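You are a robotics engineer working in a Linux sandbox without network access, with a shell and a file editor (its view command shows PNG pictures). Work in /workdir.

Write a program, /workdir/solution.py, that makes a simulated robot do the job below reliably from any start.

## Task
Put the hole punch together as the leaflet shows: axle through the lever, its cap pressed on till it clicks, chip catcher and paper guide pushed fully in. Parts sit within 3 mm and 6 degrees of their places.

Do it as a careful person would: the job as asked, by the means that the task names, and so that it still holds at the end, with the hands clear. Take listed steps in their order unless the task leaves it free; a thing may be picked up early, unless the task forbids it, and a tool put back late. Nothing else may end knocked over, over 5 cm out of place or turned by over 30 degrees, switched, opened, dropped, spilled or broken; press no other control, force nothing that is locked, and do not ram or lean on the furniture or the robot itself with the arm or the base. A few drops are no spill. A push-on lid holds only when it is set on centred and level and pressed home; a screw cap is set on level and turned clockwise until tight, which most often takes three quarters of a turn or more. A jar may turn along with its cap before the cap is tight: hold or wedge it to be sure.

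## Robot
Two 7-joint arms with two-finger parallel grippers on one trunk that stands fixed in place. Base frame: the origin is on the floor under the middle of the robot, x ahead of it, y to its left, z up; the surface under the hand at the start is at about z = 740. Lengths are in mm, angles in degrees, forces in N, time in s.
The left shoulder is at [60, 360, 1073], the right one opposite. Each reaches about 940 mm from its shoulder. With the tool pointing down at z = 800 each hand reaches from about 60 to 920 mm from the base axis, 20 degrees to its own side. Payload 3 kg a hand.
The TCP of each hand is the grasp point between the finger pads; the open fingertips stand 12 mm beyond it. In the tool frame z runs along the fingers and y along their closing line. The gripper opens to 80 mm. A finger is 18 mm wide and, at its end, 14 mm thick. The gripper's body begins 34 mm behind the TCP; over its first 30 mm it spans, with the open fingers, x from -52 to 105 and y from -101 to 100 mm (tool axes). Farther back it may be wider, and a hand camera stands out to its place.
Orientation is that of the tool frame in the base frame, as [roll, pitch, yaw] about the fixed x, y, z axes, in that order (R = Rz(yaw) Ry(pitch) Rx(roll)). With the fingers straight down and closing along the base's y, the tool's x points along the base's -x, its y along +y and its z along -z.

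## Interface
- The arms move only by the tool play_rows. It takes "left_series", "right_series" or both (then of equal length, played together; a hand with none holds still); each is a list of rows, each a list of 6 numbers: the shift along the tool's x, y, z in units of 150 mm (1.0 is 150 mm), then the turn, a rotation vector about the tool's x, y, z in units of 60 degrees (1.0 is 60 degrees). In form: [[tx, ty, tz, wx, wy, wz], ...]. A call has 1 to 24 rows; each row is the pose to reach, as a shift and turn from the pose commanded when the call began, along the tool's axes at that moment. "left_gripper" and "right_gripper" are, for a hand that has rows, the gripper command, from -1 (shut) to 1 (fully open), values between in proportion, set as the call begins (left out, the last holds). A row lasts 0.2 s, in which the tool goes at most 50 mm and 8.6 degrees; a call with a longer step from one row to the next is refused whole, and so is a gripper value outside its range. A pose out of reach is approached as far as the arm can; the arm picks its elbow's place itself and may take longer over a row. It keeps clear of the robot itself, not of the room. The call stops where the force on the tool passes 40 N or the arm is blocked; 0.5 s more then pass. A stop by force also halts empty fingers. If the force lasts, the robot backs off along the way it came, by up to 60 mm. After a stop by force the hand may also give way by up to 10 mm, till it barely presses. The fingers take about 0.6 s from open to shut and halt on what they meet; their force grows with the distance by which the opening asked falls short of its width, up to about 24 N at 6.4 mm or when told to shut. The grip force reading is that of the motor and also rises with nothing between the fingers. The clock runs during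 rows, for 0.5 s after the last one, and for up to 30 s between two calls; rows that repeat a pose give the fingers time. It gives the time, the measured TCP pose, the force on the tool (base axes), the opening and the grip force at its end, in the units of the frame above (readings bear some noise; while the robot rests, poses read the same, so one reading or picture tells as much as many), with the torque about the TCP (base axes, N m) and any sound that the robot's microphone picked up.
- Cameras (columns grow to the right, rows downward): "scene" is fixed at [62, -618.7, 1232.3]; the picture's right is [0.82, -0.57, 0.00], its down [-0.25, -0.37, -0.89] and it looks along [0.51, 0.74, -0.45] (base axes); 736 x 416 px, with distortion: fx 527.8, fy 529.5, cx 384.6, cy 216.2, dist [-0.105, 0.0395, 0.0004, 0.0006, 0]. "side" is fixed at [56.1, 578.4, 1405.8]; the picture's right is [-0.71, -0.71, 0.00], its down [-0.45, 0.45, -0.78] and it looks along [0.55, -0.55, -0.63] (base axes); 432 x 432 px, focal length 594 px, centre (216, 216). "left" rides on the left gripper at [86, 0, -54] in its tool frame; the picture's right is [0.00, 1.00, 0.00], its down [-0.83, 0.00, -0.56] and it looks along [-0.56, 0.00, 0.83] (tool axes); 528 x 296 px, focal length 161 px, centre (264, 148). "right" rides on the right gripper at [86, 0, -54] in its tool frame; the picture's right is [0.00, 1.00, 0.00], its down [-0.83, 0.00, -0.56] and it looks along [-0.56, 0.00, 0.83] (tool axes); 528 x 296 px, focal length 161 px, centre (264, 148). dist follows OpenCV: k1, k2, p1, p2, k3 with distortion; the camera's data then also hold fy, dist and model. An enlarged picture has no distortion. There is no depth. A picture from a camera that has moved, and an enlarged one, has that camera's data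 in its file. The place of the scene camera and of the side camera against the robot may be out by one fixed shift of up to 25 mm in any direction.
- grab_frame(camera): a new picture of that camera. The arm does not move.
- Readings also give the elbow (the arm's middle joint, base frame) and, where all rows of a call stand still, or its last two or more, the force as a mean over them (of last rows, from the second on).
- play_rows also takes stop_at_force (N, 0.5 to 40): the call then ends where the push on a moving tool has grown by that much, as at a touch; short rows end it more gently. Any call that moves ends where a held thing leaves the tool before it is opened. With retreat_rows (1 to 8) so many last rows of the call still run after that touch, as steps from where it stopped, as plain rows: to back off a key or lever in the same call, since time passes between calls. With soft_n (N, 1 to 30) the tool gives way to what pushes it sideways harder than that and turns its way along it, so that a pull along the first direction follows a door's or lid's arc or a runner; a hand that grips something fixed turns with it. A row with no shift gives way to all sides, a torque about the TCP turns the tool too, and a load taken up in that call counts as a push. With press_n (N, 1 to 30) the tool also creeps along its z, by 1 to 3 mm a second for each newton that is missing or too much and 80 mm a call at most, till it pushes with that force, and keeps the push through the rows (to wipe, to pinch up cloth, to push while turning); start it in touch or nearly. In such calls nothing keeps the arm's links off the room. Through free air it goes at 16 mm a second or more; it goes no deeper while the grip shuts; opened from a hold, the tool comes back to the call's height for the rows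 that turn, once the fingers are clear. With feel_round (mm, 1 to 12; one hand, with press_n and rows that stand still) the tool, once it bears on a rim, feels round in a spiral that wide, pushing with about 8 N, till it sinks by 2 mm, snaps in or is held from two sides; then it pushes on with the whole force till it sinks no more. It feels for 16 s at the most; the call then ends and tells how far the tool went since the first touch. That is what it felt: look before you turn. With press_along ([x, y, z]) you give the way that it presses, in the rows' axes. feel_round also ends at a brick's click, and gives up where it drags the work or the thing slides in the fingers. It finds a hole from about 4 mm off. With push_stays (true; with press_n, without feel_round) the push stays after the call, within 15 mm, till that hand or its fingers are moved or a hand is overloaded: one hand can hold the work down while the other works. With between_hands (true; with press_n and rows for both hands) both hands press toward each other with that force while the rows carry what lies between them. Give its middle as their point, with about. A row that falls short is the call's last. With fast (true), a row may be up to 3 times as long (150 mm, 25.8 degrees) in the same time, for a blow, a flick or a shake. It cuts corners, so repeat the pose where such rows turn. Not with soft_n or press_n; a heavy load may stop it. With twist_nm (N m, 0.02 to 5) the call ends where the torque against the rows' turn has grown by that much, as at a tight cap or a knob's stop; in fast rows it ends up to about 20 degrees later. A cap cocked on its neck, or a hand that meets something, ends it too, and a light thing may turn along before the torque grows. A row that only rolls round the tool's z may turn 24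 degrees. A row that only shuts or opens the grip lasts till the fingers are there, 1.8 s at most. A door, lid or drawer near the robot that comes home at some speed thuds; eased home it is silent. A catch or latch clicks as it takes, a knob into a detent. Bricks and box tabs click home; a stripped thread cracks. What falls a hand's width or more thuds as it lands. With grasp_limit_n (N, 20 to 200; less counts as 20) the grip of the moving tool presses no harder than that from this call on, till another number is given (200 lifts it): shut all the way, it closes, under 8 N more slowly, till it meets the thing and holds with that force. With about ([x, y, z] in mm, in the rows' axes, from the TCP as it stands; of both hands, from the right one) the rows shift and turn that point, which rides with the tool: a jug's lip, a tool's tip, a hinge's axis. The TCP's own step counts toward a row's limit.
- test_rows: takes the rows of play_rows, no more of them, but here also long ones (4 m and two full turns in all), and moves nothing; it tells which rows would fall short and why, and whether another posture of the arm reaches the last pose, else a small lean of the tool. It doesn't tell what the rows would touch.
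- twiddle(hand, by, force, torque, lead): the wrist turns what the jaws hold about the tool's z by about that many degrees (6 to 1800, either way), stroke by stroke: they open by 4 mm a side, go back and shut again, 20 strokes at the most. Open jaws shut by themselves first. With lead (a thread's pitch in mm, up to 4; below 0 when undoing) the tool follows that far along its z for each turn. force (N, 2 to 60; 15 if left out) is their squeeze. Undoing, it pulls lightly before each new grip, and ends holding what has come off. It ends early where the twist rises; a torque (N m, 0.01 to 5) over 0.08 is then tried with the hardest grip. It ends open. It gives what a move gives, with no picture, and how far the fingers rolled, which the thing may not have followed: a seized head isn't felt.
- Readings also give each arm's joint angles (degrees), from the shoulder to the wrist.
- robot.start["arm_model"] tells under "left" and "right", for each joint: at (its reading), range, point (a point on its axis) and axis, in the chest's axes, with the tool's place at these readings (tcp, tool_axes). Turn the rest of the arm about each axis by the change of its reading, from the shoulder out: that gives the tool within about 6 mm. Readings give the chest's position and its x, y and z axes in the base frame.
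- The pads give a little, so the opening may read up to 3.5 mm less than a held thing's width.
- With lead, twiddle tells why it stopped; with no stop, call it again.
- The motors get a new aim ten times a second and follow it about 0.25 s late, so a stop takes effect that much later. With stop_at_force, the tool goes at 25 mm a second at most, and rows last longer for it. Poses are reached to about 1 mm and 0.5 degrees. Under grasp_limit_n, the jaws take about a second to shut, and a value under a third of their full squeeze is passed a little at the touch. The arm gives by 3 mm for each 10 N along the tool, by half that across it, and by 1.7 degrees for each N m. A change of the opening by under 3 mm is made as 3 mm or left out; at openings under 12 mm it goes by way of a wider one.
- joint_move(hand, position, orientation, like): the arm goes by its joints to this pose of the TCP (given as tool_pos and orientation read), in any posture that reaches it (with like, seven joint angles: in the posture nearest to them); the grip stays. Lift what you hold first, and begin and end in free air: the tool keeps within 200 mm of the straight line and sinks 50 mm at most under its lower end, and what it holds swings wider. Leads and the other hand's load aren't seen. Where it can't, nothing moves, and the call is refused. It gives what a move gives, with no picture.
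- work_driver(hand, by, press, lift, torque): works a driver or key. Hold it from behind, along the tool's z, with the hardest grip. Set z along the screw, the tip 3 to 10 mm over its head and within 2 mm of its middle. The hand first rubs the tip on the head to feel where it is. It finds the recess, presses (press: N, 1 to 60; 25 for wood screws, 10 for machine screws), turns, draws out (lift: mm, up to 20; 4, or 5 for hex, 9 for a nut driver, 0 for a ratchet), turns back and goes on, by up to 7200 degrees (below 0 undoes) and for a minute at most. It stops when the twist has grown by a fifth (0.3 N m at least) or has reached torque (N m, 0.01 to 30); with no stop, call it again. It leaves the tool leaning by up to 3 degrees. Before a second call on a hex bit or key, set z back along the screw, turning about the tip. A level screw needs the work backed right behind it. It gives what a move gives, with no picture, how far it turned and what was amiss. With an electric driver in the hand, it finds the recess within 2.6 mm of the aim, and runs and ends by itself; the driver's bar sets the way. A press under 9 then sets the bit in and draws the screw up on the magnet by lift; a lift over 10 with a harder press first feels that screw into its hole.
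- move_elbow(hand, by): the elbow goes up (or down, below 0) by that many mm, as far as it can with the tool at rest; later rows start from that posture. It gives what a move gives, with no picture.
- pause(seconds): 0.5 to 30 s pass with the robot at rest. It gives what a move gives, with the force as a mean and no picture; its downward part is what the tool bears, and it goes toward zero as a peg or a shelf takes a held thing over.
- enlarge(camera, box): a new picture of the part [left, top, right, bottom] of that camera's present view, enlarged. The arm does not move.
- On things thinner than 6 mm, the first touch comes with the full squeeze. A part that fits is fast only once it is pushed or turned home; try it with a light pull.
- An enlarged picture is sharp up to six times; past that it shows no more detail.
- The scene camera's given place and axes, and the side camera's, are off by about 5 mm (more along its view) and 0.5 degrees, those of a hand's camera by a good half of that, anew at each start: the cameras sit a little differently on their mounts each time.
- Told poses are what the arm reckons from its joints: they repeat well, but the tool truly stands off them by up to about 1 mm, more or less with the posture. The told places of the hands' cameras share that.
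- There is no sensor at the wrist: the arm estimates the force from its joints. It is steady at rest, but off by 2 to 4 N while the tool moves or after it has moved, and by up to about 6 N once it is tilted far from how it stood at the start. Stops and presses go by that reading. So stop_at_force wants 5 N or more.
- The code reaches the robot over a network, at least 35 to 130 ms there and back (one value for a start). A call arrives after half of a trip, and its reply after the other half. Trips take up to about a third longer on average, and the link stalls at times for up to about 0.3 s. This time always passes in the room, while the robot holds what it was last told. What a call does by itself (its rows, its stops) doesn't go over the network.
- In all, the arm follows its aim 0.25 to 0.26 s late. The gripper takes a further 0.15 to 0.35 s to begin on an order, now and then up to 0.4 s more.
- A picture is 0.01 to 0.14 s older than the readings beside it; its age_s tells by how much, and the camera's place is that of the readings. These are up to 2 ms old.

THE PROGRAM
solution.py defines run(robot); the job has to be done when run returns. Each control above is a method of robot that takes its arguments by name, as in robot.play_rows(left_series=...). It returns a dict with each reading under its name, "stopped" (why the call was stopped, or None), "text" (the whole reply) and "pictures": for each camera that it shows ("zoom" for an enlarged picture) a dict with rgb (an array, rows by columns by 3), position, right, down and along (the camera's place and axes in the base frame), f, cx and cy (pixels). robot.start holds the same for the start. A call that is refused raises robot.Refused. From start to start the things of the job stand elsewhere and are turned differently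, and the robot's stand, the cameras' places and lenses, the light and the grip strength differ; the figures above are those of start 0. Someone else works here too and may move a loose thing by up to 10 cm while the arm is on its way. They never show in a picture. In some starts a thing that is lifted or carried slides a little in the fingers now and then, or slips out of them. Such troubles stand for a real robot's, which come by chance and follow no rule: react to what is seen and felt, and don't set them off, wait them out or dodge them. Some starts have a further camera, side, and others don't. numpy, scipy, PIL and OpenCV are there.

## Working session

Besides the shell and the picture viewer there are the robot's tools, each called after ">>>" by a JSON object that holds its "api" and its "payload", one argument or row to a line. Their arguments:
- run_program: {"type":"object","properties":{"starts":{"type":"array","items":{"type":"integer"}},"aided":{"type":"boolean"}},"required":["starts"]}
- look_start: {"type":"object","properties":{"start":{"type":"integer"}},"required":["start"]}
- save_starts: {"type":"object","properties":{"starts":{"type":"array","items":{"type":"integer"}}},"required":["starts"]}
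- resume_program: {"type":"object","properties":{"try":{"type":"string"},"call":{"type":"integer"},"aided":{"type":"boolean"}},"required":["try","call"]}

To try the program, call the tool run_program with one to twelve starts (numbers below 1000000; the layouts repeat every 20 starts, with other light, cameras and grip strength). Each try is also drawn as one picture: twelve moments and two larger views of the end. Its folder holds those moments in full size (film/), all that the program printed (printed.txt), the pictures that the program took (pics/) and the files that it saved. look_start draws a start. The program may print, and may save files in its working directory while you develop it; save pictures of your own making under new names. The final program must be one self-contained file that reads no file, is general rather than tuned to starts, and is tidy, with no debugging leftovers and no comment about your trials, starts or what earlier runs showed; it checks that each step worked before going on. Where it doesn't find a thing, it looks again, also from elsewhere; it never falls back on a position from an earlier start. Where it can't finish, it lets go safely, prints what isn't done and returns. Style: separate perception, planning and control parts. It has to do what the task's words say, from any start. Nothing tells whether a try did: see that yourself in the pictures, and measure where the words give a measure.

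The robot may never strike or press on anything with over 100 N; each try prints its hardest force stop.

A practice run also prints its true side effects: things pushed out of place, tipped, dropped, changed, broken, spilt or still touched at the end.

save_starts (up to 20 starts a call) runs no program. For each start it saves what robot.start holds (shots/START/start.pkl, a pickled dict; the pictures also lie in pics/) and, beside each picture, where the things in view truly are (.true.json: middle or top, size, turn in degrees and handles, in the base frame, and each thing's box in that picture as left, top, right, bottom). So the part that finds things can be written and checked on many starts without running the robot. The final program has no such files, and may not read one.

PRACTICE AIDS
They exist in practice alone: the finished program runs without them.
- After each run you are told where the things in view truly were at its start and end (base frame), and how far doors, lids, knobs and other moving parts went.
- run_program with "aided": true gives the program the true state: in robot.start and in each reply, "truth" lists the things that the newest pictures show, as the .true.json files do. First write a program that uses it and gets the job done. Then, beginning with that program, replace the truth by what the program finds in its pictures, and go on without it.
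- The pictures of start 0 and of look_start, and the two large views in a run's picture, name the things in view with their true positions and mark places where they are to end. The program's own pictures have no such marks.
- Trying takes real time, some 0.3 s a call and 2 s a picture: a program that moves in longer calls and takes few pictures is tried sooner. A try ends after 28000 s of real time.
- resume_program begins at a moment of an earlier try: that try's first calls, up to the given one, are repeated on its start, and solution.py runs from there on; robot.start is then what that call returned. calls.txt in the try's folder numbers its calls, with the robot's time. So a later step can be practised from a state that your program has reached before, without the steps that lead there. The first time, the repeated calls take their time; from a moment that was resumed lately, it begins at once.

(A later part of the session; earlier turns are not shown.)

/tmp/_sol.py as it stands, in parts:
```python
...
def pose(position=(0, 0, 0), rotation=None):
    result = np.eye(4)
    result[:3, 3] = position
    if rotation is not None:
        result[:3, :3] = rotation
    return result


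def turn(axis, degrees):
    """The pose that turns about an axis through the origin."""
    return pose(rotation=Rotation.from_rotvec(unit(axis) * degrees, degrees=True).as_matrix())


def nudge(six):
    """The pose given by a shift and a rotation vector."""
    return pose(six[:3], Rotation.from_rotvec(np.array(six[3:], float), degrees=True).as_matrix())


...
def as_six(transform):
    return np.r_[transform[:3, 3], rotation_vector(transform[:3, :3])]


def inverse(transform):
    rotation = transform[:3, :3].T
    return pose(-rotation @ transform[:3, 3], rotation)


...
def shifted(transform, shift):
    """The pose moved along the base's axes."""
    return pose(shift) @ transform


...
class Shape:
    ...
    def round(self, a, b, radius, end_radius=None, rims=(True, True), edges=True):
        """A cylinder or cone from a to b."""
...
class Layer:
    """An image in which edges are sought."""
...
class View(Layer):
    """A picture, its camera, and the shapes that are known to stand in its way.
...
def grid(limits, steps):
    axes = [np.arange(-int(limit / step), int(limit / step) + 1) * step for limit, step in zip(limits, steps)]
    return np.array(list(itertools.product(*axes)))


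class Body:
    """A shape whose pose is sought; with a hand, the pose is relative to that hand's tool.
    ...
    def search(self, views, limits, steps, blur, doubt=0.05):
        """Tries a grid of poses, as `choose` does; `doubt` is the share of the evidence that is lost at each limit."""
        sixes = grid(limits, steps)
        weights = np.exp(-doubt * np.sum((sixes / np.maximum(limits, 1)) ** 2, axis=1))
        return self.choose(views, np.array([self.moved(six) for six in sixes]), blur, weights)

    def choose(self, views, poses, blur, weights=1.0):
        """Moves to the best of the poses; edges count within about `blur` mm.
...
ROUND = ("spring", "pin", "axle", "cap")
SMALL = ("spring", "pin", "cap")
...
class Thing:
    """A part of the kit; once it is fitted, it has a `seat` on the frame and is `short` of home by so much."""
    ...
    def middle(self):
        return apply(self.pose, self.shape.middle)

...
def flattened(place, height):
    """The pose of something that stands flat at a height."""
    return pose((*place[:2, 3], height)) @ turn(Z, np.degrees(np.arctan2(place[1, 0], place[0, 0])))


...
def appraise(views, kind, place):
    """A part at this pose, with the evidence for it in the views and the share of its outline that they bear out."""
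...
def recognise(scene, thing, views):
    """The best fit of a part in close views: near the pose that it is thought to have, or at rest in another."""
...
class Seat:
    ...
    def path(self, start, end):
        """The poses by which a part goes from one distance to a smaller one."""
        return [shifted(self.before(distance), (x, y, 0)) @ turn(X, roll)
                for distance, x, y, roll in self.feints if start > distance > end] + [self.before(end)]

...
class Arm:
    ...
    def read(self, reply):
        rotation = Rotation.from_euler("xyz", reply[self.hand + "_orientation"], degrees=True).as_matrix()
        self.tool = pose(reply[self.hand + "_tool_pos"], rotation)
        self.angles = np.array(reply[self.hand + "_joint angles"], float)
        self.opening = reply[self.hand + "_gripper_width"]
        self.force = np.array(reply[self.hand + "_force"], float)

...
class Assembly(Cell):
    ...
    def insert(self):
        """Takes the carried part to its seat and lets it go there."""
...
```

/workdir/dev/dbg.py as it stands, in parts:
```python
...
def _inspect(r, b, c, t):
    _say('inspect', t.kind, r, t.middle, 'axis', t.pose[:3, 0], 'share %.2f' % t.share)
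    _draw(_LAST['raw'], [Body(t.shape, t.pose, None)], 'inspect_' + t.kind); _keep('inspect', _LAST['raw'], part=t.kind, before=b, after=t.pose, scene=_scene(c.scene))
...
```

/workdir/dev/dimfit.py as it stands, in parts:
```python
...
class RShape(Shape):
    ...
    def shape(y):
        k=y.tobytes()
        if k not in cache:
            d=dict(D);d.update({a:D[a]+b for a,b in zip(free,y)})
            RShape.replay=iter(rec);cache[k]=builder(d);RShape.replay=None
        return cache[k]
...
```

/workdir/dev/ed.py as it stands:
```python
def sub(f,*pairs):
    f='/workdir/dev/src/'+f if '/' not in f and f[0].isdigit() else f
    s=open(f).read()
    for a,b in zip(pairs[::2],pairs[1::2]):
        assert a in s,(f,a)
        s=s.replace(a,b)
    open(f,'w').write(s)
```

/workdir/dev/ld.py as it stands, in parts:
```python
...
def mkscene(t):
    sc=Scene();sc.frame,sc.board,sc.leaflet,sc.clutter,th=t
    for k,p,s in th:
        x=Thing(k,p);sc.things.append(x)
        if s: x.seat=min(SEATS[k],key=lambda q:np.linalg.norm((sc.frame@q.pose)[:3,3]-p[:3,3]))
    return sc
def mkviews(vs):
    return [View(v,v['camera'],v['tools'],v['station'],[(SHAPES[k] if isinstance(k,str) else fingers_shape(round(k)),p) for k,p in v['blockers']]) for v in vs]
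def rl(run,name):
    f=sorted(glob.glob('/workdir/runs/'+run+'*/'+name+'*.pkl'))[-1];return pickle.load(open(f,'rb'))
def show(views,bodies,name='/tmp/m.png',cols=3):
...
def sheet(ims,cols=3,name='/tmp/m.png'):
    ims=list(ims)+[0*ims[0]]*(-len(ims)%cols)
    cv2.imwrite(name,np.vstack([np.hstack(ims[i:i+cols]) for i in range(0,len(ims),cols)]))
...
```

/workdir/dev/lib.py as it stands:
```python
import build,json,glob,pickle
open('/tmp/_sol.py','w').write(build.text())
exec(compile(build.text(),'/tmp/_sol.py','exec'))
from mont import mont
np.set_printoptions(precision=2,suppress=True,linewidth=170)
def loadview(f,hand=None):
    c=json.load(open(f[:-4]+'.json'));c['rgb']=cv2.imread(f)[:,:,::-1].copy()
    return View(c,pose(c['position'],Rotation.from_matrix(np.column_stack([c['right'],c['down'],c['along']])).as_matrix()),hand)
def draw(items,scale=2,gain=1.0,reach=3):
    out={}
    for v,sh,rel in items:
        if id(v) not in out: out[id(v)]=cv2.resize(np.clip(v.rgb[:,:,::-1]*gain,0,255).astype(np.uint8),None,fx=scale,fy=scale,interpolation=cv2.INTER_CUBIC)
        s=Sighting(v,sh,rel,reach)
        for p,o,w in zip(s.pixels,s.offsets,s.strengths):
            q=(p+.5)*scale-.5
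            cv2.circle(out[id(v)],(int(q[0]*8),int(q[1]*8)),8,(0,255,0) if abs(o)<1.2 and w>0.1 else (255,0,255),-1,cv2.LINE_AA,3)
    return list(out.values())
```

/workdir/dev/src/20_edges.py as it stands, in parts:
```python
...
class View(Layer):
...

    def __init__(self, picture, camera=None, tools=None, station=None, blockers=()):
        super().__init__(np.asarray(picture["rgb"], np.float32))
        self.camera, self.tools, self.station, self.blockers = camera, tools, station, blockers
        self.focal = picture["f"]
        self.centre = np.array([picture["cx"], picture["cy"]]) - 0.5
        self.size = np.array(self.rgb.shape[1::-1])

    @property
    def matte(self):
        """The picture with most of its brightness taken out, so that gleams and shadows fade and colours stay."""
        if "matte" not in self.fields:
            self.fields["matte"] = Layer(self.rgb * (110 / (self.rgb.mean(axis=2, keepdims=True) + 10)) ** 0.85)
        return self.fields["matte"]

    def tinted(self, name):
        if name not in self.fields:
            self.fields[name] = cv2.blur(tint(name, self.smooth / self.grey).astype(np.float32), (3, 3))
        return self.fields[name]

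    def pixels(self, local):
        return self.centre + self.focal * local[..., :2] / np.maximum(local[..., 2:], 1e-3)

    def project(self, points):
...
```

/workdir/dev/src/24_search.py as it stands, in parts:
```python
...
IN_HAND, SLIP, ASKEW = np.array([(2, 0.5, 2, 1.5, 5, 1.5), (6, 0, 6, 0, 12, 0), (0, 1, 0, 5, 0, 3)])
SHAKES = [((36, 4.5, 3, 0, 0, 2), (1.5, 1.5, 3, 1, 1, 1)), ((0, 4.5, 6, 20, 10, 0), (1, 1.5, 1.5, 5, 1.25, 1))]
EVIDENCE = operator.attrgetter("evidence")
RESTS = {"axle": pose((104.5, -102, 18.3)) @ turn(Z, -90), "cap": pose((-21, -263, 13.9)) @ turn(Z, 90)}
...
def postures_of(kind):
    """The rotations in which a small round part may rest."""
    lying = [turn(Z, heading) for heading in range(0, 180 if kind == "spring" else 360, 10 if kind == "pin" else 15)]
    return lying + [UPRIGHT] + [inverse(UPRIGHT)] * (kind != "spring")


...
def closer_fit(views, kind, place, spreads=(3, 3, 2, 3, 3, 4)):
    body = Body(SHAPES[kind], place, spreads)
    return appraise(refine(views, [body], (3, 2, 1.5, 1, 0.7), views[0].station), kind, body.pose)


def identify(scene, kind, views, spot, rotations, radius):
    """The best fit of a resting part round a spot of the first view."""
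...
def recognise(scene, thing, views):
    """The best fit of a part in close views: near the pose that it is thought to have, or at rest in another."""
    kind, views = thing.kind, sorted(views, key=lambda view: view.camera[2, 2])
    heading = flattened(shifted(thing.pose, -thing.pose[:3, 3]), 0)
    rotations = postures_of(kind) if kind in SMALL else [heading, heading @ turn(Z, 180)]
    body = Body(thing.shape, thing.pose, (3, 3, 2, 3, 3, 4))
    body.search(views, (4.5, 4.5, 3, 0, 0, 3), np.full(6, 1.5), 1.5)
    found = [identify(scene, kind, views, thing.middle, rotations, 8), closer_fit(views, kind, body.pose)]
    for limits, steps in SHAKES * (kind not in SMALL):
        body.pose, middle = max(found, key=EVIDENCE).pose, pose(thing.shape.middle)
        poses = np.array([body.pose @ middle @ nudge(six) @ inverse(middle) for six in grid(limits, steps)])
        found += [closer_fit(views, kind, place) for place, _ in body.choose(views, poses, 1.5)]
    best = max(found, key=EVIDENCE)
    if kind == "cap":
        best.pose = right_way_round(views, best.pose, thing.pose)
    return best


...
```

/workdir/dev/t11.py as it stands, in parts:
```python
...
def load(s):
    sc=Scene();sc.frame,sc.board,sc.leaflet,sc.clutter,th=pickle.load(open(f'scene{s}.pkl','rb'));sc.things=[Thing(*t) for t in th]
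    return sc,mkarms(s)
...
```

View /tmp/m.png

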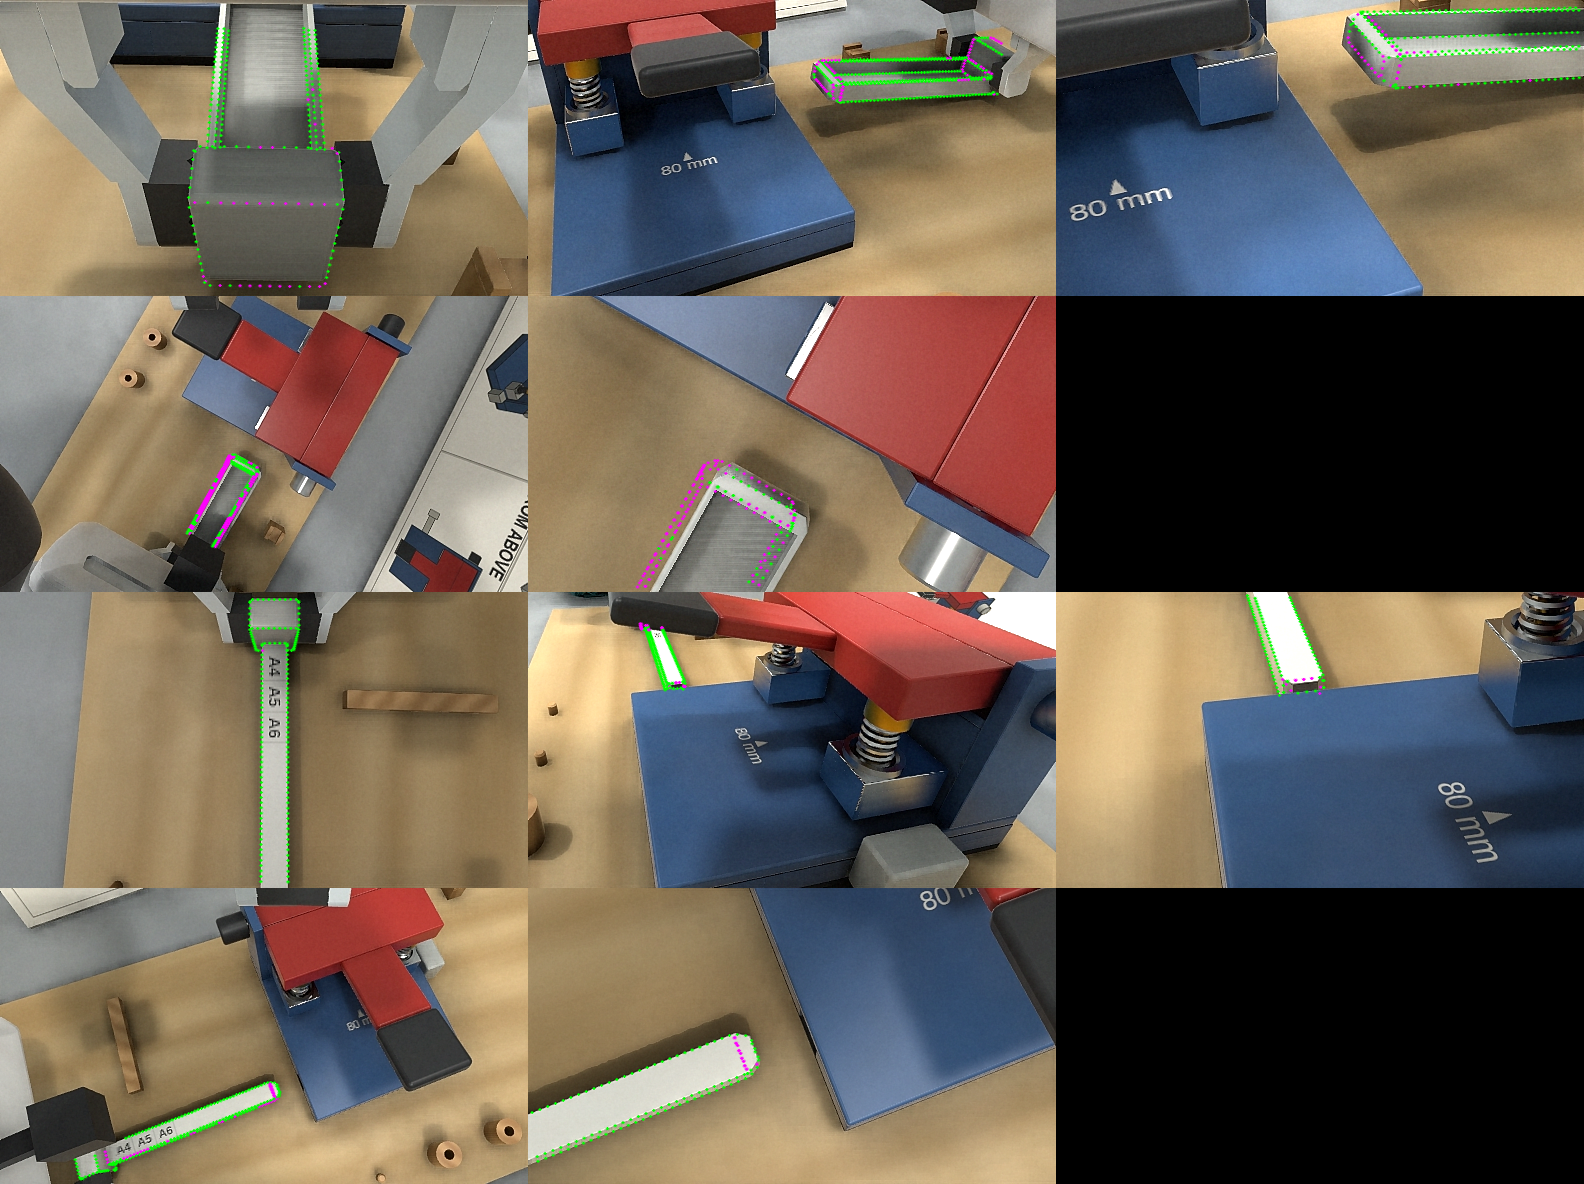

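```bash
cd /workdir/dev; export OMP_NUM_THREADS=1 OPENBLAS_NUM_THREADS=1; cat > t41.py <<'E'
# replay inspections: python3 t41.py RUNGLOB KINDS
import sys,time
from ld import *
ims=[]
for run in sorted(glob.glob('/workdir/runs/'+sys.argv[1])):
    for f in sorted(glob.glob(run+'/v*_inspect.pkl')):
        d=pickle.load(open(f,'rb'));kind=d['part']
        if kind not in sys.argv[2].split(','): continue
        vs=mkviews(d['views']);sc=mkscene(d['scene']);t=time.time()
        old=appraise(vs,kind,d['after']);new=recognise(sc,Thing(kind,d['before']),vs)
        dd=as_six(inverse(old.pose@pose(old.shape.middle))@new.pose@pose(old.shape.middle))
        print(run[-3:],f.split('/')[-1][:4],kind,'old %.2f %4.0f new %.2f %4.0f'%(old.share,old.evidence,new.share,new.evidence),dd.round(1),new.middle.round(),'%.0fs'%(time.time()-t),flush=True)
        if np.abs(dd).max()>2.5 and new.share>.2: ims+=show(vs,[Body(new.shape,new.pose,None)])
if ims: sheet(ims,4,sys.argv[3])
E
(timeout 570 python3 t41.py '02[23]*' axle,guide /tmp/m2.png > /tmp/a.txt 2>&1 &  timeout 570 python3 t41.py '02[23]*' catcher,lever /tmp/m1.png > /tmp/b.txt 2>&1; wait); cat /tmp/a.txt /tmp/b.txt | sed 's/  */ /g';python3 -c "
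import cv2,numpy as np
cv2.imwrite('/tmp/m.png',cv2.resize(np.vstack([cv2.imread('/tmp/m1.png'),cv2.imread('/tmp/m2.png')]),None,fx=.75,fy=.75,interpolation=cv2.INTER_AREA))"
```

```text
100 v350 axle old 0.39 137 new 0.45 176 [ 0.1 -0.1 1.3 0. -0. -0.1] [ 705. -141. 766.] 2s
102 v340 axle old 0.37 117 new 0.41 145 [ 0.3 -0.1 1.1 0. 0.1 -0. ] [ 705. -142. 766.] 2s
116 v335 axle old 0.32 87 new 0.39 129 [ 0.2 -0.4 0.8 -0. -0.4 0.3] [ 755. -141. 766.] 1s
116 v664 guide old 0.35 161 new 0.37 184 [ 0. -0. -0.1 0.5 0. 0. ] [533. 300. 763.] 2s
119 v403 axle old 0.35 110 new 0.38 126 [ 0.1 -0.2 1. 0. -0.3 -0.2] [ 804. -140. 767.] 1s
119 v594 guide old 0.38 201 new 0.39 215 [ 0. -0.1 -0.5 0. -0. 0. ] [592. 251. 761.] 2s
120 v361 axle old 0.38 133 new 0.42 161 [ 0.1 -0.4 0.6 -0. -0.5 0.4] [ 706. -142. 766.] 1s
120 v487 axle old 0.19 -4 new 0.25 32 [-28.4 1. 0.3 -0. -6.4 -1.5] [367. 106. 747.] 1s
120 v565 axle old 0.02 -122 new 0.07 -86 [ -26.2 3.2 -7.1 -3.5 -0.1 -177.4] [724. -80. 758.] 1s
120 v610 axle old 0.10 -69 new 0.12 -57 [ 1. 0.1 -1.1 -0. 1.2 0.2] [542. 322. 756.] 1s
120 v674 axle old 0.08 -81 new 0.20 1 [-16.6 -0.2 1.3 -0. 0.1 -0. ] [367. 111. 747.] 1s
120 v754 axle old 0.01 -135 new 0.06 -95 [ 7.3 -1. 3.7 -0.7 8.7 4.8] [723. -80. 756.] 2s
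120 v801 axle old 0.08 -75 new 0.18 -10 [ 1.7 3.3 -5.2 0.1 -3.1 2.2] [543. 320. 750.] 1s
120 v839 axle old 0.04 -112 new 0.04 -117 [ 33.2 -0.2 2.1 -24.2 -0.2 -176.5] [212. 504. 750.] 2s
120 v890 axle old 0.14 -41 new 0.24 24 [-26.8 -0.4 -0.9 -0. -2.2 -0.1] [367. 111. 744.] 2s
120 v950 axle old 0.00 -138 new 0.04 -109 [ 6.8 3.6 5.1 5.9 -0.2 178.6] [718. -82. 759.] 1s
122 v341 axle old 0.36 112 new 0.42 149 [ 0.2 -0. 0.9 0. -0.2 -0.2] [ 705. -142. 766.] 2s
122 v572 guide old 0.34 149 new 0.37 175 [-0. 0. 0. 0. 0. 0.] [505. 305. 762.] 2s
100 v265 lever old 0.41 1392 new 0.42 1505 [ 0. 0. -0. -0. 0. 0.] [659. 236. 770.] 2s
102 v257 lever old 0.29 552 new 0.30 671 [-0. -0. 0. 0. 0. 0.] [661. 237. 771.] 2s
117 v309 lever old 0.28 623 new 0.35 1068 [-0. 0.1 0.1 -0.1 -0. 0. ] [664. 207. 770.] 2s
117 v351 lever old 0.30 666 new 0.37 1186 [ 0.2 0.7 -0.3 -0.8 0.7 0.3] [594. 204. 760.] 2s
117 v396 lever old 0.34 952 new 0.37 1159 [-0.1 0. 0.2 -0. -0.1 0. ] [594. 205. 760.] 2s
117 v440 lever old 0.36 1071 new 0.39 1297 [-0. -0. 0. 0. 0. 0.] [594. 204. 760.] 2s
116 v250 lever old 0.40 1416 new 0.45 1848 [-0. -1.5 -0.3 0.1 0. 0. ] [718. 219. 771.] 2s
116 v461 catcher old 0.24 75 new 0.30 146 [ -0.1 1.8 6.4 -20. -0.4 -0.1] [ 536. -278. 760.] 3s
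116 v521 catcher old 0.38 275 new 0.39 300 [-0. -0. -0. 0. 0. 0.] [423. 103. 754.] 3s
116 v556 catcher old 0.37 264 new 0.40 319 [-0.1 -0. -0. 0.1 -0. -0. ] [428. 173. 754.] 3s
119 v318 lever old 0.45 1668 new 0.46 1728 [-0. -0. 0. -0. -0. -0.] [760. 236. 771.] 2s
119 v505 catcher old 0.44 354 new 0.48 403 [-0. 0. -0. 0. 0. 0.] [ 535. -271. 754.] 3s
120 v279 lever old 0.25 721 new 0.26 764 [0. 0. 0. 0. 0. 0.] [660. 236. 770.] 2s
122 v256 lever old 0.40 1436 new 0.43 1679 [-0. 0. -0.1 -0.1 0. 0. ] [660. 237. 771.] 2s
122 v456 catcher old 0.33 204 new 0.43 384 [ 0.5 -0.5 0.1 8.5 2.1 -0.2] [ 464. -140. 760.] 3s
```

View /tmp/m.png

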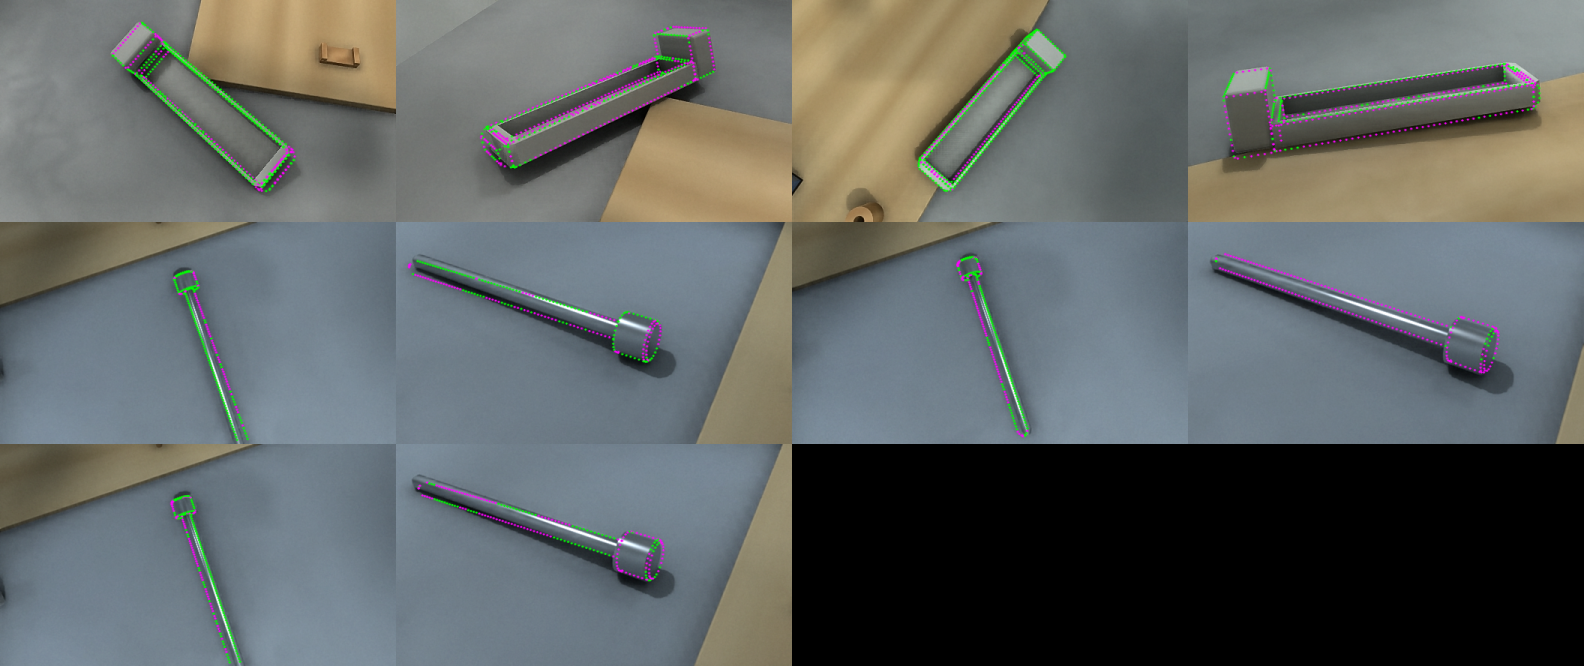

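```bash
cd /workdir/dev; export OMP_NUM_THREADS=1 OPENBLAS_NUM_THREADS=1; cat > /tmp/e3.py <<'E'
import sys; sys.path.insert(0,'/workdir/dev')
from ed import sub
s=open('/workdir/dev/src/24_search.py').read()
a=s.index("    heading = flattened(shifted");b=s.index('    best = max(found, key=EVIDENCE)\n    if kind == "cap"')
s=s[:a]+'''    body, middle = Body(thing.shape, thing.pose, None), pose(thing.shape.middle)
    body.search(views, (4.5, 4.5, 3, 0, 0, 3), np.full(6, 1.5), 1.5)
    found = [closer_fit(views, kind, body.pose)]

    def shake(limits, steps):
        body.pose = max(found, key=EVIDENCE).pose
        poses = np.array([body.pose @ middle @ nudge(six) @ inverse(middle) for six in grid(limits, steps)])
        return [closer_fit(views, kind, place) for place, _ in body.choose(views, poses, 1.5)]

    if kind in SMALL:
        found.append(identify(scene, kind, views, thing.middle, postures_of(kind), 8))
    else:
        found += shake((36, 4.5, 3, 0, 0, 2), (1.5, 1.5, 3, 1, 1, 1))
        best = max(found, key=EVIDENCE)
        heading = flattened(shifted(best.pose, -best.pose[:3, 3]), 0)
        found.append(identify(scene, kind, views, best.middle, [heading, heading @ turn(Z, 180)], 8))
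        for _ in range(0 if kind in ROUND else 2):
            found += shake((0, 4.5, 6, 20, 10, 0), (1, 1.5, 1.5, 5, 1.25, 1))
'''+s[b:]
s=s.replace("SHAKES = [((36, 4.5, 3, 0, 0, 2), (1.5, 1.5, 3, 1, 1, 1)), ((0, 4.5, 6, 20, 10, 0), (1, 1.5, 1.5, 5, 1.25, 1))]\n","")
open('/workdir/dev/src/24_search.py','w').write(s)
E
python3 /tmp/e3.py; cat > t42.py <<'E'
import sys,time,lib
from ld import *
def mk(e,op):
    def matte(self):
        if 'matte' not in self.fields:
            rgb=self.rgb
            if op:
                k=int(op*self.focal/200)|1
                lum=rgb.mean(axis=2); o=cv2.morphologyEx(cv2.GaussianBlur(lum,(0,0),.7),cv2.MORPH_OPEN,cv2.getStructuringElement(cv2.MORPH_ELLIPSE,(k,k)))
                rgb=rgb*np.minimum(1,(o*1.1+3)/(lum+1))[...,None]
            self.fields['matte']=Layer(rgb*(110/(rgb.mean(axis=2,keepdims=True)+10))**e)
        return self.fields['matte']
    return property(matte)
for e,op in eval(sys.argv[1]):
    View.matte=mk(e,op);print('exp',e,'open',op)
    for run,n in [('120',487),('120',674),('120',890),('120',361),('119',403),('120',565),('120',610),('120',801)]:
        d=rl('023_start'+run,'v%d_insp'%n);vs=mkviews(d['views']);sc=mkscene(d['scene'])
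        new=recognise(sc,Thing('axle',d['before']),vs)
        print('  ',n,'%.2f %4.0f'%(new.share,new.evidence),new.middle.round(1),new.pose[:3,0].round(3),flush=True)
E
(python3 t42.py '[(.85,0),(.6,0),(.3,0)]' > /tmp/a.txt 2>&1 & python3 t42.py '[(.85,4),(.6,4),(.3,4)]' > /tmp/b.txt 2>&1; wait); paste /tmp/a.txt /tmp/b.txt | sed 's/  */ /g'
```

```text
exp 0.85 open 0	exp 0.85 open 4
 487 0.24 30 [366.5 106.5 748.5] [ 1. -0.01 0.04]	 487 0.24 29 [366.5 106.6 749.4] [ 1. -0.01 0.03]
 674 0.24 29 [366.5 106.9 748.9] [ 1. -0.01 0.02]	 674 0.23 25 [366.6 107. 748.7] [ 1. -0.01 0.02]
 890 0.24 24 [367. 111.4 746.6] [ 1. -0.03 0.04]	 890 0.24 30 [366.7 106.8 749.3] [ 1. -0.01 0.02]
 361 0.42 161 [ 705.9 -141.7 765.9] [-0. -1. -0.01]	 361 0.42 162 [ 706. -141.7 765.7] [-0. -1. -0.01]
 403 0.38 125 [ 804.6 -140.3 766.1] [ 0. -1. -0.]	 403 0.38 129 [ 804.4 -140.2 766.5] [-0. -1. -0.]
 565 0.07 -86 [724.2 -80.4 757.5] [-0.05 1. 0.04]	 565 0.07 -85 [724.2 -80.4 757.5] [-0.05 1. 0.04]
 610 0.11 -61 [541.8 322.3 757.9] [-1. -0. -0.04]	 610 0.11 -60 [541.8 322.3 757.9] [-1. -0. -0.04]
 801 0.16 -28 [544. 315.3 755.4] [-1. 0.01 -0.02]	 801 0.15 -29 [544. 315.4 755.6] [-1. 0.01 -0.02]
exp 0.6 open 0	exp 0.6 open 4
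 487 0.29 59 [366.5 106.5 748.9] [ 1. -0.01 0.02]	 487 0.30 64 [366.4 106.6 749.4] [ 1. -0.01 0.03]
 674 0.28 57 [366.4 106.9 748.9] [ 1. -0.01 0.02]	 674 0.28 58 [366.5 107. 748.9] [ 1. -0.01 0.03]
 890 0.29 59 [366.7 106.7 748.8] [ 1. -0.01 0.02]	 890 0.29 63 [366.6 106.8 749.2] [ 1. -0.01 0.02]
 361 0.40 141 [ 705.6 -141.7 765.8] [ 0. -1. 0.]	 361 0.42 162 [ 705.6 -141.7 765.6] [ 0. -1. 0.]
 403 0.35 106 [ 804.3 -140.2 766.5] [-0. -1. 0.]	 403 0.38 127 [ 804.4 -140.2 766.4] [-0. -1. 0.]
 565 0.07 -86 [724.5 -80.3 756.8] [-0.05 1. 0.04]	 565 0.09 -70 [725.1 -80.7 755.9] [-0.05 1. 0.03]
 610 0.09 -74 [541.9 324. 757.1] [-0.99 -0.1 -0. ]	 610 0.09 -76 [541.8 324. 757.1] [-0.99 -0.1 -0.01]
 801 0.17 -23 [543.9 321.8 752.1] [-1. 0.01 0.04]	 801 0.16 -24 [543.9 321.8 752.1] [-1. 0.01 0.04]
exp 0.3 open 0	exp 0.3 open 4
 487 0.31 72 [366.4 106.5 748.9] [ 1. -0.01 0.02]	 487 0.32 83 [366.5 106.7 748.7] [ 1. -0.01 0.03]
 674 0.30 69 [366.6 106.9 748.3] [ 1. -0.01 0.02]	 674 0.30 73 [366.4 107. 748.9] [ 1. -0.01 0.03]
 890 0.31 76 [366.6 106.7 748.8] [ 1. -0.01 0.02]	 890 0.32 81 [366.6 106.8 748.8] [ 1. -0.01 0.02]
 361 0.36 115 [ 705.6 -141.7 765.6] [ 0. -1. 0.]	 361 0.40 141 [ 705.6 -141.7 765.8] [ 0. -1. 0.]
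 403 0.33 91 [ 804.3 -140.1 766.6] [-0. -1. 0.]	 403 0.36 112 [ 804.3 -140.2 766.6] [-0. -1. 0.]
 565 0.12 -57 [722.9 -81.8 757.8] [-0.01 1. -0. ]	 565 0.12 -57 [722.9 -81.8 757.8] [-0.01 1. -0. ]
 610 0.09 -76 [541.7 323.7 756. ] [-0.99 -0.1 -0.01]	 610 0.09 -78 [541.7 323.7 756. ] [-0.99 -0.1 -0.01]
 801 0.15 -32 [543.9 321.8 752.2] [-1. 0.01 0.04]	 801 0.15 -31 [543.9 321.8 752.2] [-1. 0.01 0.04]
```

```bash
cd /workdir/dev; export OMP_NUM_THREADS=1 OPENBLAS_NUM_THREADS=1; python3 t39.py '023*' pin > /tmp/b.txt 2>&1 & (python3 t41.py '023*' pin /tmp/m1.png > /tmp/b2.txt 2>&1); wait; cat > /tmp/e4.py <<'E'
import sys; sys.path.insert(0,'/workdir/dev')
from ed import sub
sub('20_edges.py','''    @property
    def matte(self):
        """The picture with most of its brightness taken out, so that gleams and shadows fade and colours stay."""
        if "matte" not in self.fields:
            self.fields["matte"] = Layer(self.rgb * (110 / (self.rgb.mean(axis=2, keepdims=True) + 10)) ** 0.85)
''','''    @property
    def matte(self):
        """The picture without narrow gleams and with its brightness evened out, so that shadows fade and colours stay."""
        if "matte" not in self.fields:
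            shade, disc = self.rgb.mean(axis=2), cv2.getStructuringElement(cv2.MORPH_ELLIPSE, (int(self.focal / 50) | 1,) * 2)
            dull = np.minimum(shade + 1, 1.1 * cv2.morphologyEx(cv2.GaussianBlur(shade, (0, 0), 0.7), cv2.MORPH_OPEN, disc) + 3)
            self.fields["matte"] = Layer(self.rgb * (dull / (shade + 1) * (110 / (dull + 10)) ** 0.65)[..., None])
''')
E
python3 /tmp/e4.py; python3 t39.py '023*' pin > /tmp/a.txt 2>&1 & (python3 t41.py '023*' pin /tmp/m1.png > /tmp/a2.txt 2>&1;  python3 t39.py '023*' axle > /tmp/c.txt 2>&1); wait; paste <(sed 's/pool.*5 \[/[/; s/was.*part//; s/  */ /g' /tmp/b.txt)  <(sed 's/pool.*5 \[/[/; s/was.*part//; s/  */ /g; s/.*pin//' /tmp/a.txt); paste <(sed 's/old.*new//' /tmp/b2.txt) <(sed 's/.*new//' /tmp/a2.txt) | sed 's/  */ /g'; sed 's/  */ /g' /tmp/c.txt
```

```text
>> 116 160 pin 0.48 132 pool 3 [ 0.1 -0. 0.2 -0.1 0.3 0.2] [ 13. -39.4 79.3] 1s	 0.47 130 pool 3 [ 0.1 -0. 0.3 -0.1 0.3 0.2] [ 13.1 -39.3 79.2] 1s
 116 168 pin 0.47 71 pool 3 [ 0.1 -0. 0.2 -0.1 0.3 0.2] [ 15. -40. 69.5] 1s	 0.45 67 pool 3 [ 0.1 -0. 0.3 -0.1 0.3 0.2] [ 15.1 -39.9 69.5] 1s
 116 176 pin 0.41 43 pool 3 [ 0.1 -0. 0.2 -0.1 0.3 0.2] [ 14.9 -39.2 49. ] 1s	 0.39 41 pool 3 [ 0.1 -0. 0.3 -0.1 0.2 0.2] [ 15. -39.1 49. ] 1s
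 116 182 pin 0.20 10 pool 3 [ 0.1 -0. 0.2 -0.1 0.3 0.2] [ 15.4 -40.1 27.3] 1s	 0.17 8 pool 3 [ 0.1 -0. 0.3 -0.1 0.2 0.2] [ 15.4 -40.1 27.2] 1s
>> 116 212 pin 0.50 100 pool 3 [ 0.4 -0. -1.1 -0. 0.3 -0.1] [15.8 40. 82.8] 2s	 0.50 100 pool 3 [ 0.4 -0. -1.1 -0. 0.3 -0.1] [15.8 40.1 82.7] 2s
 116 220 pin 0.52 37 pool 3 [ 0.4 -0. -1.1 -0. 0.3 -0.1] [15.5 39.7 68.9] 1s	 0.52 37 pool 3 [ 0.4 -0. -1.1 -0. 0.3 -0.1] [15.5 39.7 68.9] 1s
 116 228 pin 0.51 36 pool 3 [ 0.4 -0. -1.1 -0. 0.3 -0.1] [15.5 39.8 48.6] 1s	 0.52 37 pool 3 [ 0.4 -0. -1.1 -0. 0.3 -0.1] [15.6 39.8 48.6] 1s
 116 236 pin 0.48 35 pool 3 [ 0.4 -0. -1.1 -0. 0.3 -0.1] [14.5 39.6 26.9] 1s	 0.48 35 pool 3 [ 0.4 -0. -1.1 -0. 0.3 -0.1] [14.6 39.6 26.9] 1s
>> 119 197 pin 0.45 84 pool 3 [ 0.7 -0.1 -1.8 -0.1 0.1 -0.5] [14.1 39.3 83. ] 2s	 0.45 82 pool 3 [ 0.7 -0.1 -1.8 -0.1 0.1 -0.5] [14.2 39.3 83. ] 2s
 119 205 pin 0.47 34 pool 3 [ 0.7 -0.1 -1.8 -0.1 0.1 -0.5] [15.1 40. 69.1] 1s	 0.46 32 pool 3 [ 0.7 -0.1 -1.8 -0.1 0.1 -0.5] [15.1 40. 69.1] 1s
 119 213 pin 0.48 34 pool 3 [ 0.7 -0.1 -1.8 -0.1 0.1 -0.5] [15.7 40.5 48.7] 1s	 0.49 34 pool 3 [ 0.7 -0.1 -1.8 -0.1 0.1 -0.5] [15.8 40.5 48.7] 1s
 119 221 pin 0.48 34 pool 3 [ 0.7 -0.1 -1.8 -0.1 0.1 -0.5] [15.2 39.5 27.4] 1s	 0.47 33 pool 3 [ 0.7 -0.1 -1.8 -0.1 0.1 -0.5] [15.2 39.5 27.4] 1s
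>> 119 254 pin 0.49 115 pool 3 [ 0.3 -0. -0.5 0. 0.1 0. ] [ 16.8 -40.3 79.2] 1s	 0.49 115 pool 3 [ 0.2 -0. -0.5 -0. 0.2 0.1] [ 16.8 -40.3 79.2] 1s
 119 262 pin 0.50 65 pool 3 [ 0.3 -0. -0.5 0. 0.2 0. ] [ 15.4 -39.6 70.1] 1s	 0.50 65 pool 3 [ 0.2 -0. -0.5 -0. 0.2 0.1] [ 15.5 -39.5 70.1] 1s
 119 270 pin 0.46 42 pool 3 [ 0.3 -0. -0.5 0. 0.2 0. ] [ 14.8 -40. 48.5] 1s	 0.45 41 pool 3 [ 0.2 -0. -0.5 -0. 0.2 0.1] [ 14.8 -40. 48.5] 1s
>> 119 281 pin 0.49 130 pool 3 [ 0.3 -0.1 -0.6 0.2 0.4 -0.1] [ 14.8 -40.4 80.5] 1s	 0.50 132 pool 3 [ 0.2 -0.1 -0.6 0.2 0.5 -0. ] [ 14.8 -40.3 80.5] 1s
 119 289 pin 0.48 67 pool 3 [ 0.3 -0.1 -0.6 0.2 0.4 -0.1] [ 14.4 -40.4 68.9] 1s	 0.48 66 pool 3 [ 0.2 -0.1 -0.6 0.2 0.5 -0. ] [ 14.4 -40.4 68.9] 1s
 119 297 pin 0.46 47 pool 3 [ 0.3 -0.1 -0.6 0.2 0.4 -0.1] [ 15. -40.2 49.6] 1s	 0.46 47 pool 3 [ 0.2 -0.1 -0.6 0.2 0.5 -0. ] [ 15. -40.1 49.6] 1s
 119 303 pin 0.30 16 pool 3 [ 0.3 -0.1 -0.6 0.2 0.4 -0.1] [ 14.9 -39.7 26.3] 0s	 0.31 17 pool 3 [ 0.2 -0.1 -0.6 0.2 0.5 -0. ] [ 14.9 -39.6 26.3] 0s
>> 120 159 pin 0.48 172 pool 3 [-0.1 -0.1 0.1 0.1 -0.2 0.1] [14.1 40.4 80.3] 1s	 0.46 167 pool 3 [-0.2 -0.1 0.1 0.1 -0.2 0.1] [14.1 40.4 80.3] 1s
 120 167 pin 0.44 63 pool 3 [-0.1 -0.1 0.1 0.1 -0.2 0.1] [15.4 39.8 69.2] 1s	 0.43 61 pool 3 [-0.2 -0.1 0.1 0.1 -0.2 0.1] [15.4 39.8 69.2] 1s
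 120 175 pin 0.44 46 pool 3 [-0.1 -0.1 0.1 0.1 -0.2 0.1] [16.1 40. 49.8] 1s	 0.43 45 pool 3 [-0.2 -0.1 0.1 0.1 -0.2 0.1] [16.1 40.1 49.8] 1s
 120 183 pin 0.33 19 pool 3 [-0.1 -0.1 0.1 0.1 -0.2 0.1] [15.6 39.6 27.4] 1s	 0.31 18 pool 3 [-0.2 -0.1 0.1 0.1 -0.2 0.1] [15.6 39.6 27.4] 1s
>> 120 239 pin 0.45 141 pool 3 [-0.5 -0.1 0.3 -0.1 -0.4 0.1] [ 17. -40.5 80.6] 1s	 0.42 141 pool 3 [-0.8 -0. 0.6 -0. -0. 0.1] [ 17. -40.5 80.5] 1s
 120 247 pin 0.48 63 pool 3 [-0.5 -0.1 0.3 -0.1 -0.4 0.1] [ 14.4 -39.8 69.4] 1s	 0.47 62 pool 3 [-0.8 -0. 0.6 -0. -0. 0.1] [ 14.4 -39.8 69.4] 1s
 120 255 pin 0.52 48 pool 3 [-0.5 -0.1 0.3 -0.1 -0.4 0.1] [ 14.2 -39.5 49.2] 1s	 0.50 47 pool 3 [-0.8 -0. 0.6 -0. -0. 0.1] [ 14.1 -39.5 49.2] 1s
 120 262 pin 0.00 0 pool 3 [-0.5 -0.1 0.3 -0.1 -0.4 0.1] [ 14.8 -39.8 26.9] 1s	 0.00 0 pool 3 [-0.8 -0. 0.6 -0. -0. 0.1] [ 14.7 -39.8 26.8] 1s
>> 122 162 pin 0.49 156 pool 3 [-0.3 -0.1 0.1 0.5 2.5 -0.4] [12.3 40.3 80.2] 1s	 0.48 153 pool 3 [-0.3 -0. 0.1 0.5 2.4 -0.5] [12.4 40.3 80.2] 1s
 122 166 pin 0.48 70 pool 3 [-0.3 -0.1 0.1 0.5 2.5 -0.4] [15.2 39.8 69. ] 1s	 0.46 67 pool 3 [-0.3 -0. 0.1 0.5 2.4 -0.5] [15.3 39.7 69. ] 1s
 122 171 pin 0.47 50 pool 3 [-0.3 -0.1 0.1 0.5 2.5 -0.4] [15.5 40.2 48.8] 1s	 0.45 49 pool 3 [-0.3 -0. 0.1 0.5 2.4 -0.5] [15.5 40.1 48.8] 1s
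 122 179 pin 0.08 5 pool 3 [-0.3 -0.1 0.1 0.5 2.5 -0.4] [15.1 39.5 26.9] 1s	 0.06 3 pool 3 [-0.3 -0. 0.1 0.5 2.4 -0.5] [15.2 39.5 26.9] 1s
>> 122 216 pin 0.47 144 pool 3 [ 0.3 -0. 0. 0.3 0. -0.2] [ 15.2 -41.7 80.7] 1s	 0.47 144 pool 3 [ 0.4 -0. -0.1 0.2 -0. -0.2] [ 15.3 -41.7 80.7] 1s
 122 224 pin 0.48 66 pool 3 [ 0.3 -0. 0. 0.3 0. -0.2] [ 15.8 -39.6 70.2] 1s	 0.50 69 pool 3 [ 0.4 -0. -0.1 0.2 -0. -0.2] [ 15.8 -39.6 70.3] 1s
 122 232 pin 0.47 46 pool 3 [ 0.4 -0. 0. 0.3 0. -0.2] [ 15.2 -40.5 49.5] 1s	 0.44 45 pool 3 [ 0.4 -0. -0. 0.2 -0. -0.2] [ 15.2 -40.5 49.5] 1s
 122 240 pin 0.36 27 pool 3 [ 0.6 0.2 0.1 -0. 2.6 -0.2] [ 13.5 -40.4 26.1] 1s	 0.08 4 pool 3 [ 0.4 -0. -0. 0.2 -0. -0.2] [ 15.4 -39.6 26.5] 1s
116 v143 pin 0.51 174 [ 0.2 0.1 0.3 -0. 0. -0. ] [567. 158. 754.] 1s	 0.51 174 [ 0.2 0.4 1.4 -0. 0.8 -0.2] [567. 158. 756.] 1s
116 v197 pin 0.53 186 [ 0.1 -0.1 -0. 0. 0.1 0. ] [ 660. -149. 754.] 1s	 0.52 180 [ 0.1 -0.4 1. 0. 0.3 0. ] [ 660. -149. 755.] 1s
119 v181 pin 0.54 195 [ 0.2 -0.3 1.5 -0. 0.3 -0. ] [ 717. -113. 755.] 1s	 0.53 192 [ 0.2 -0.3 1.6 0. 0.2 0. ] [ 717. -113. 756.] 1s
119 v238 pin 0.49 160 [ 0.1 -0.1 0.9 -0. -0. -0. ] [ 759. -222. 755.] 1s	 0.49 160 [ 0.1 -0.1 0.9 -0. -0.1 -0. ] [ 759. -222. 755.] 1s
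120 v142 pin 0.50 165 [ 0.1 -0.2 0.1 -0. 0. -0. ] [ 535. -152. 754.] 1s	 0.49 158 [ 0.2 -0.3 0.6 -0. 0. -0. ] [ 535. -152. 754.] 1s
120 v198 pin 0.52 162 [ 0.2 0.1 0.3 0. -0.4 0.1] [652. 136. 754.] 1s	 0.51 160 [ 0.2 -0.1 0.9 0. -0.6 0.1] [652. 136. 755.] 1s
120 v218 pin 0.51 177 [ 0.2 0.3 0.7 -0. -0.1 -0. ] [402. 97. 746.] 1s	 0.53 187 [ 0.1 0.2 0.3 0. -0. 0. ] [402. 97. 746.] 1s
122 v140 pin 0.49 172 [ 0. 0. 0.6 0. 1.9 -0. ] [462. 33. 750.] 1s	 0.49 169 [-0. -0. 0.7 0. 1.8 -0. ] [462. 33. 750.] 1s
122 v195 pin 0.55 203 [ 0.1 0.3 0.6 0. -0.2 0.2] [435. -23. 746.] 1s	 0.55 203 [ 0.1 0.3 0.7 0. -0.2 0.2] [435. -23. 747.] 1s
>> 116 355 axl 0.40 378 pool 5 [ 2.7 -0. -1.2 0. -0.2 0. ] was [-0. 0. 0.] part [ 58.3 -82.9 81.3] 3s
 116 364 axl 0.37 70 pool 5 [ 2.7 -0. -1.2 0. -0.2 0. ] was [ 1.6 -1.3 -0. ] part [ 57.8 -67.1 80.1] 1s
 116 373 axl 0.42 78 pool 5 [ 2.7 -0. -1.2 0. -0.2 0. ] was [-2.2 0.7 -0.8] part [ 56.8 -50. 78.2] 1s
>> 119 423 axl 0.35 382 pool 5 [ 2.8 -0.3 -2.6 -1.1 0. 1.4] was [-0. 0. 0.] part [ 61. -83.4 80.5] 3s
 119 429 axl 0.37 56 pool 5 [ 2.8 -0.3 -2.6 -1.1 0. 1.4] was [ 2.5 -2.9 0.1] part [ 57.5 -66.1 79.6] 1s
 119 436 axl 0.33 51 pool 5 [ 2.8 -0.3 -2.6 -1.1 0. 1.4] was [ 2.5 -2.9 0.1] part [ 56.5 -45.3 78.8] 1s
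>> 120 382 axl 0.39 484 pool 5 [ 1.1 -0.7 -1.8 -4.5 0.8 -0.7] was [-0. -0. 0.] part [ 54.8 -80.1 79. ] 4s
 120 391 axl 0.34 61 pool 5 [ 1.1 -0.7 -1.8 -4.5 0.8 -0.7] was [ 0.6 -1.8 0.7] part [ 57. -66.3 79.2] 1s
 120 400 axl 0.30 53 pool 5 [ 1.1 -0.7 -1.8 -4.5 0.8 -0.7] was [-2.1 -0.6 1.1] part [ 57.2 -48.4 81. ] 1s
>> 120 411 axl 0.39 480 pool 5 [ 1.1 -0.2 -2. -4.5 1.4 -0.4] was [ 2.5 -3.1 3.2] part [ 57.2 -76.2 83. ] 4s
 120 418 axl 0.33 58 pool 5 [ 1.1 -0.2 -2. -4.5 1.4 -0.4] was [ 0.9 -2.2 1.4] part [ 57. -66.3 78.5] 1s
 120 427 axl 0.14 21 pool 5 [ 1.1 -0.2 -2. -4.5 1.4 -0.4] was [-1.8 -6.8 6.5] part [ 49.7 -54.9 85.9] 1s
>> 120 438 axl 0.39 436 pool 5 [ 2.1 -0.1 -2.2 -2.5 2.4 1.1] was [ 1. -1.3 -1.8] part [ 60.4 -83. 69.2] 4s
 120 444 axl 0.30 53 pool 5 [ 2.1 -0.1 -2.2 -2.5 2.4 1.1] was [ 0.2 -2.2 6.7] part [ 61.2 -67.9 89.5] 1s
>> 122 359 axl 0.34 454 pool 5 [ 0.2 0.5 -1.3 1.5 -1. 0.6] was [0. 0. 0.] part [ 57.1 -78.2 78.7] 3s
 122 366 axl 0.43 134 pool 5 [ 0.2 0.5 -1.3 1.4 -1. 0.6] was [ 0.5 -0.6 -0.3] part [ 57.7 -66.3 77.8] 1s
 122 375 axl 0.45 139 pool 5 [ 0.2 0.5 -1.3 1.4 -1. 0.6] was [ 0.5 -0.6 -0.3] part [ 57.2 -45. 77.3] 1s
```

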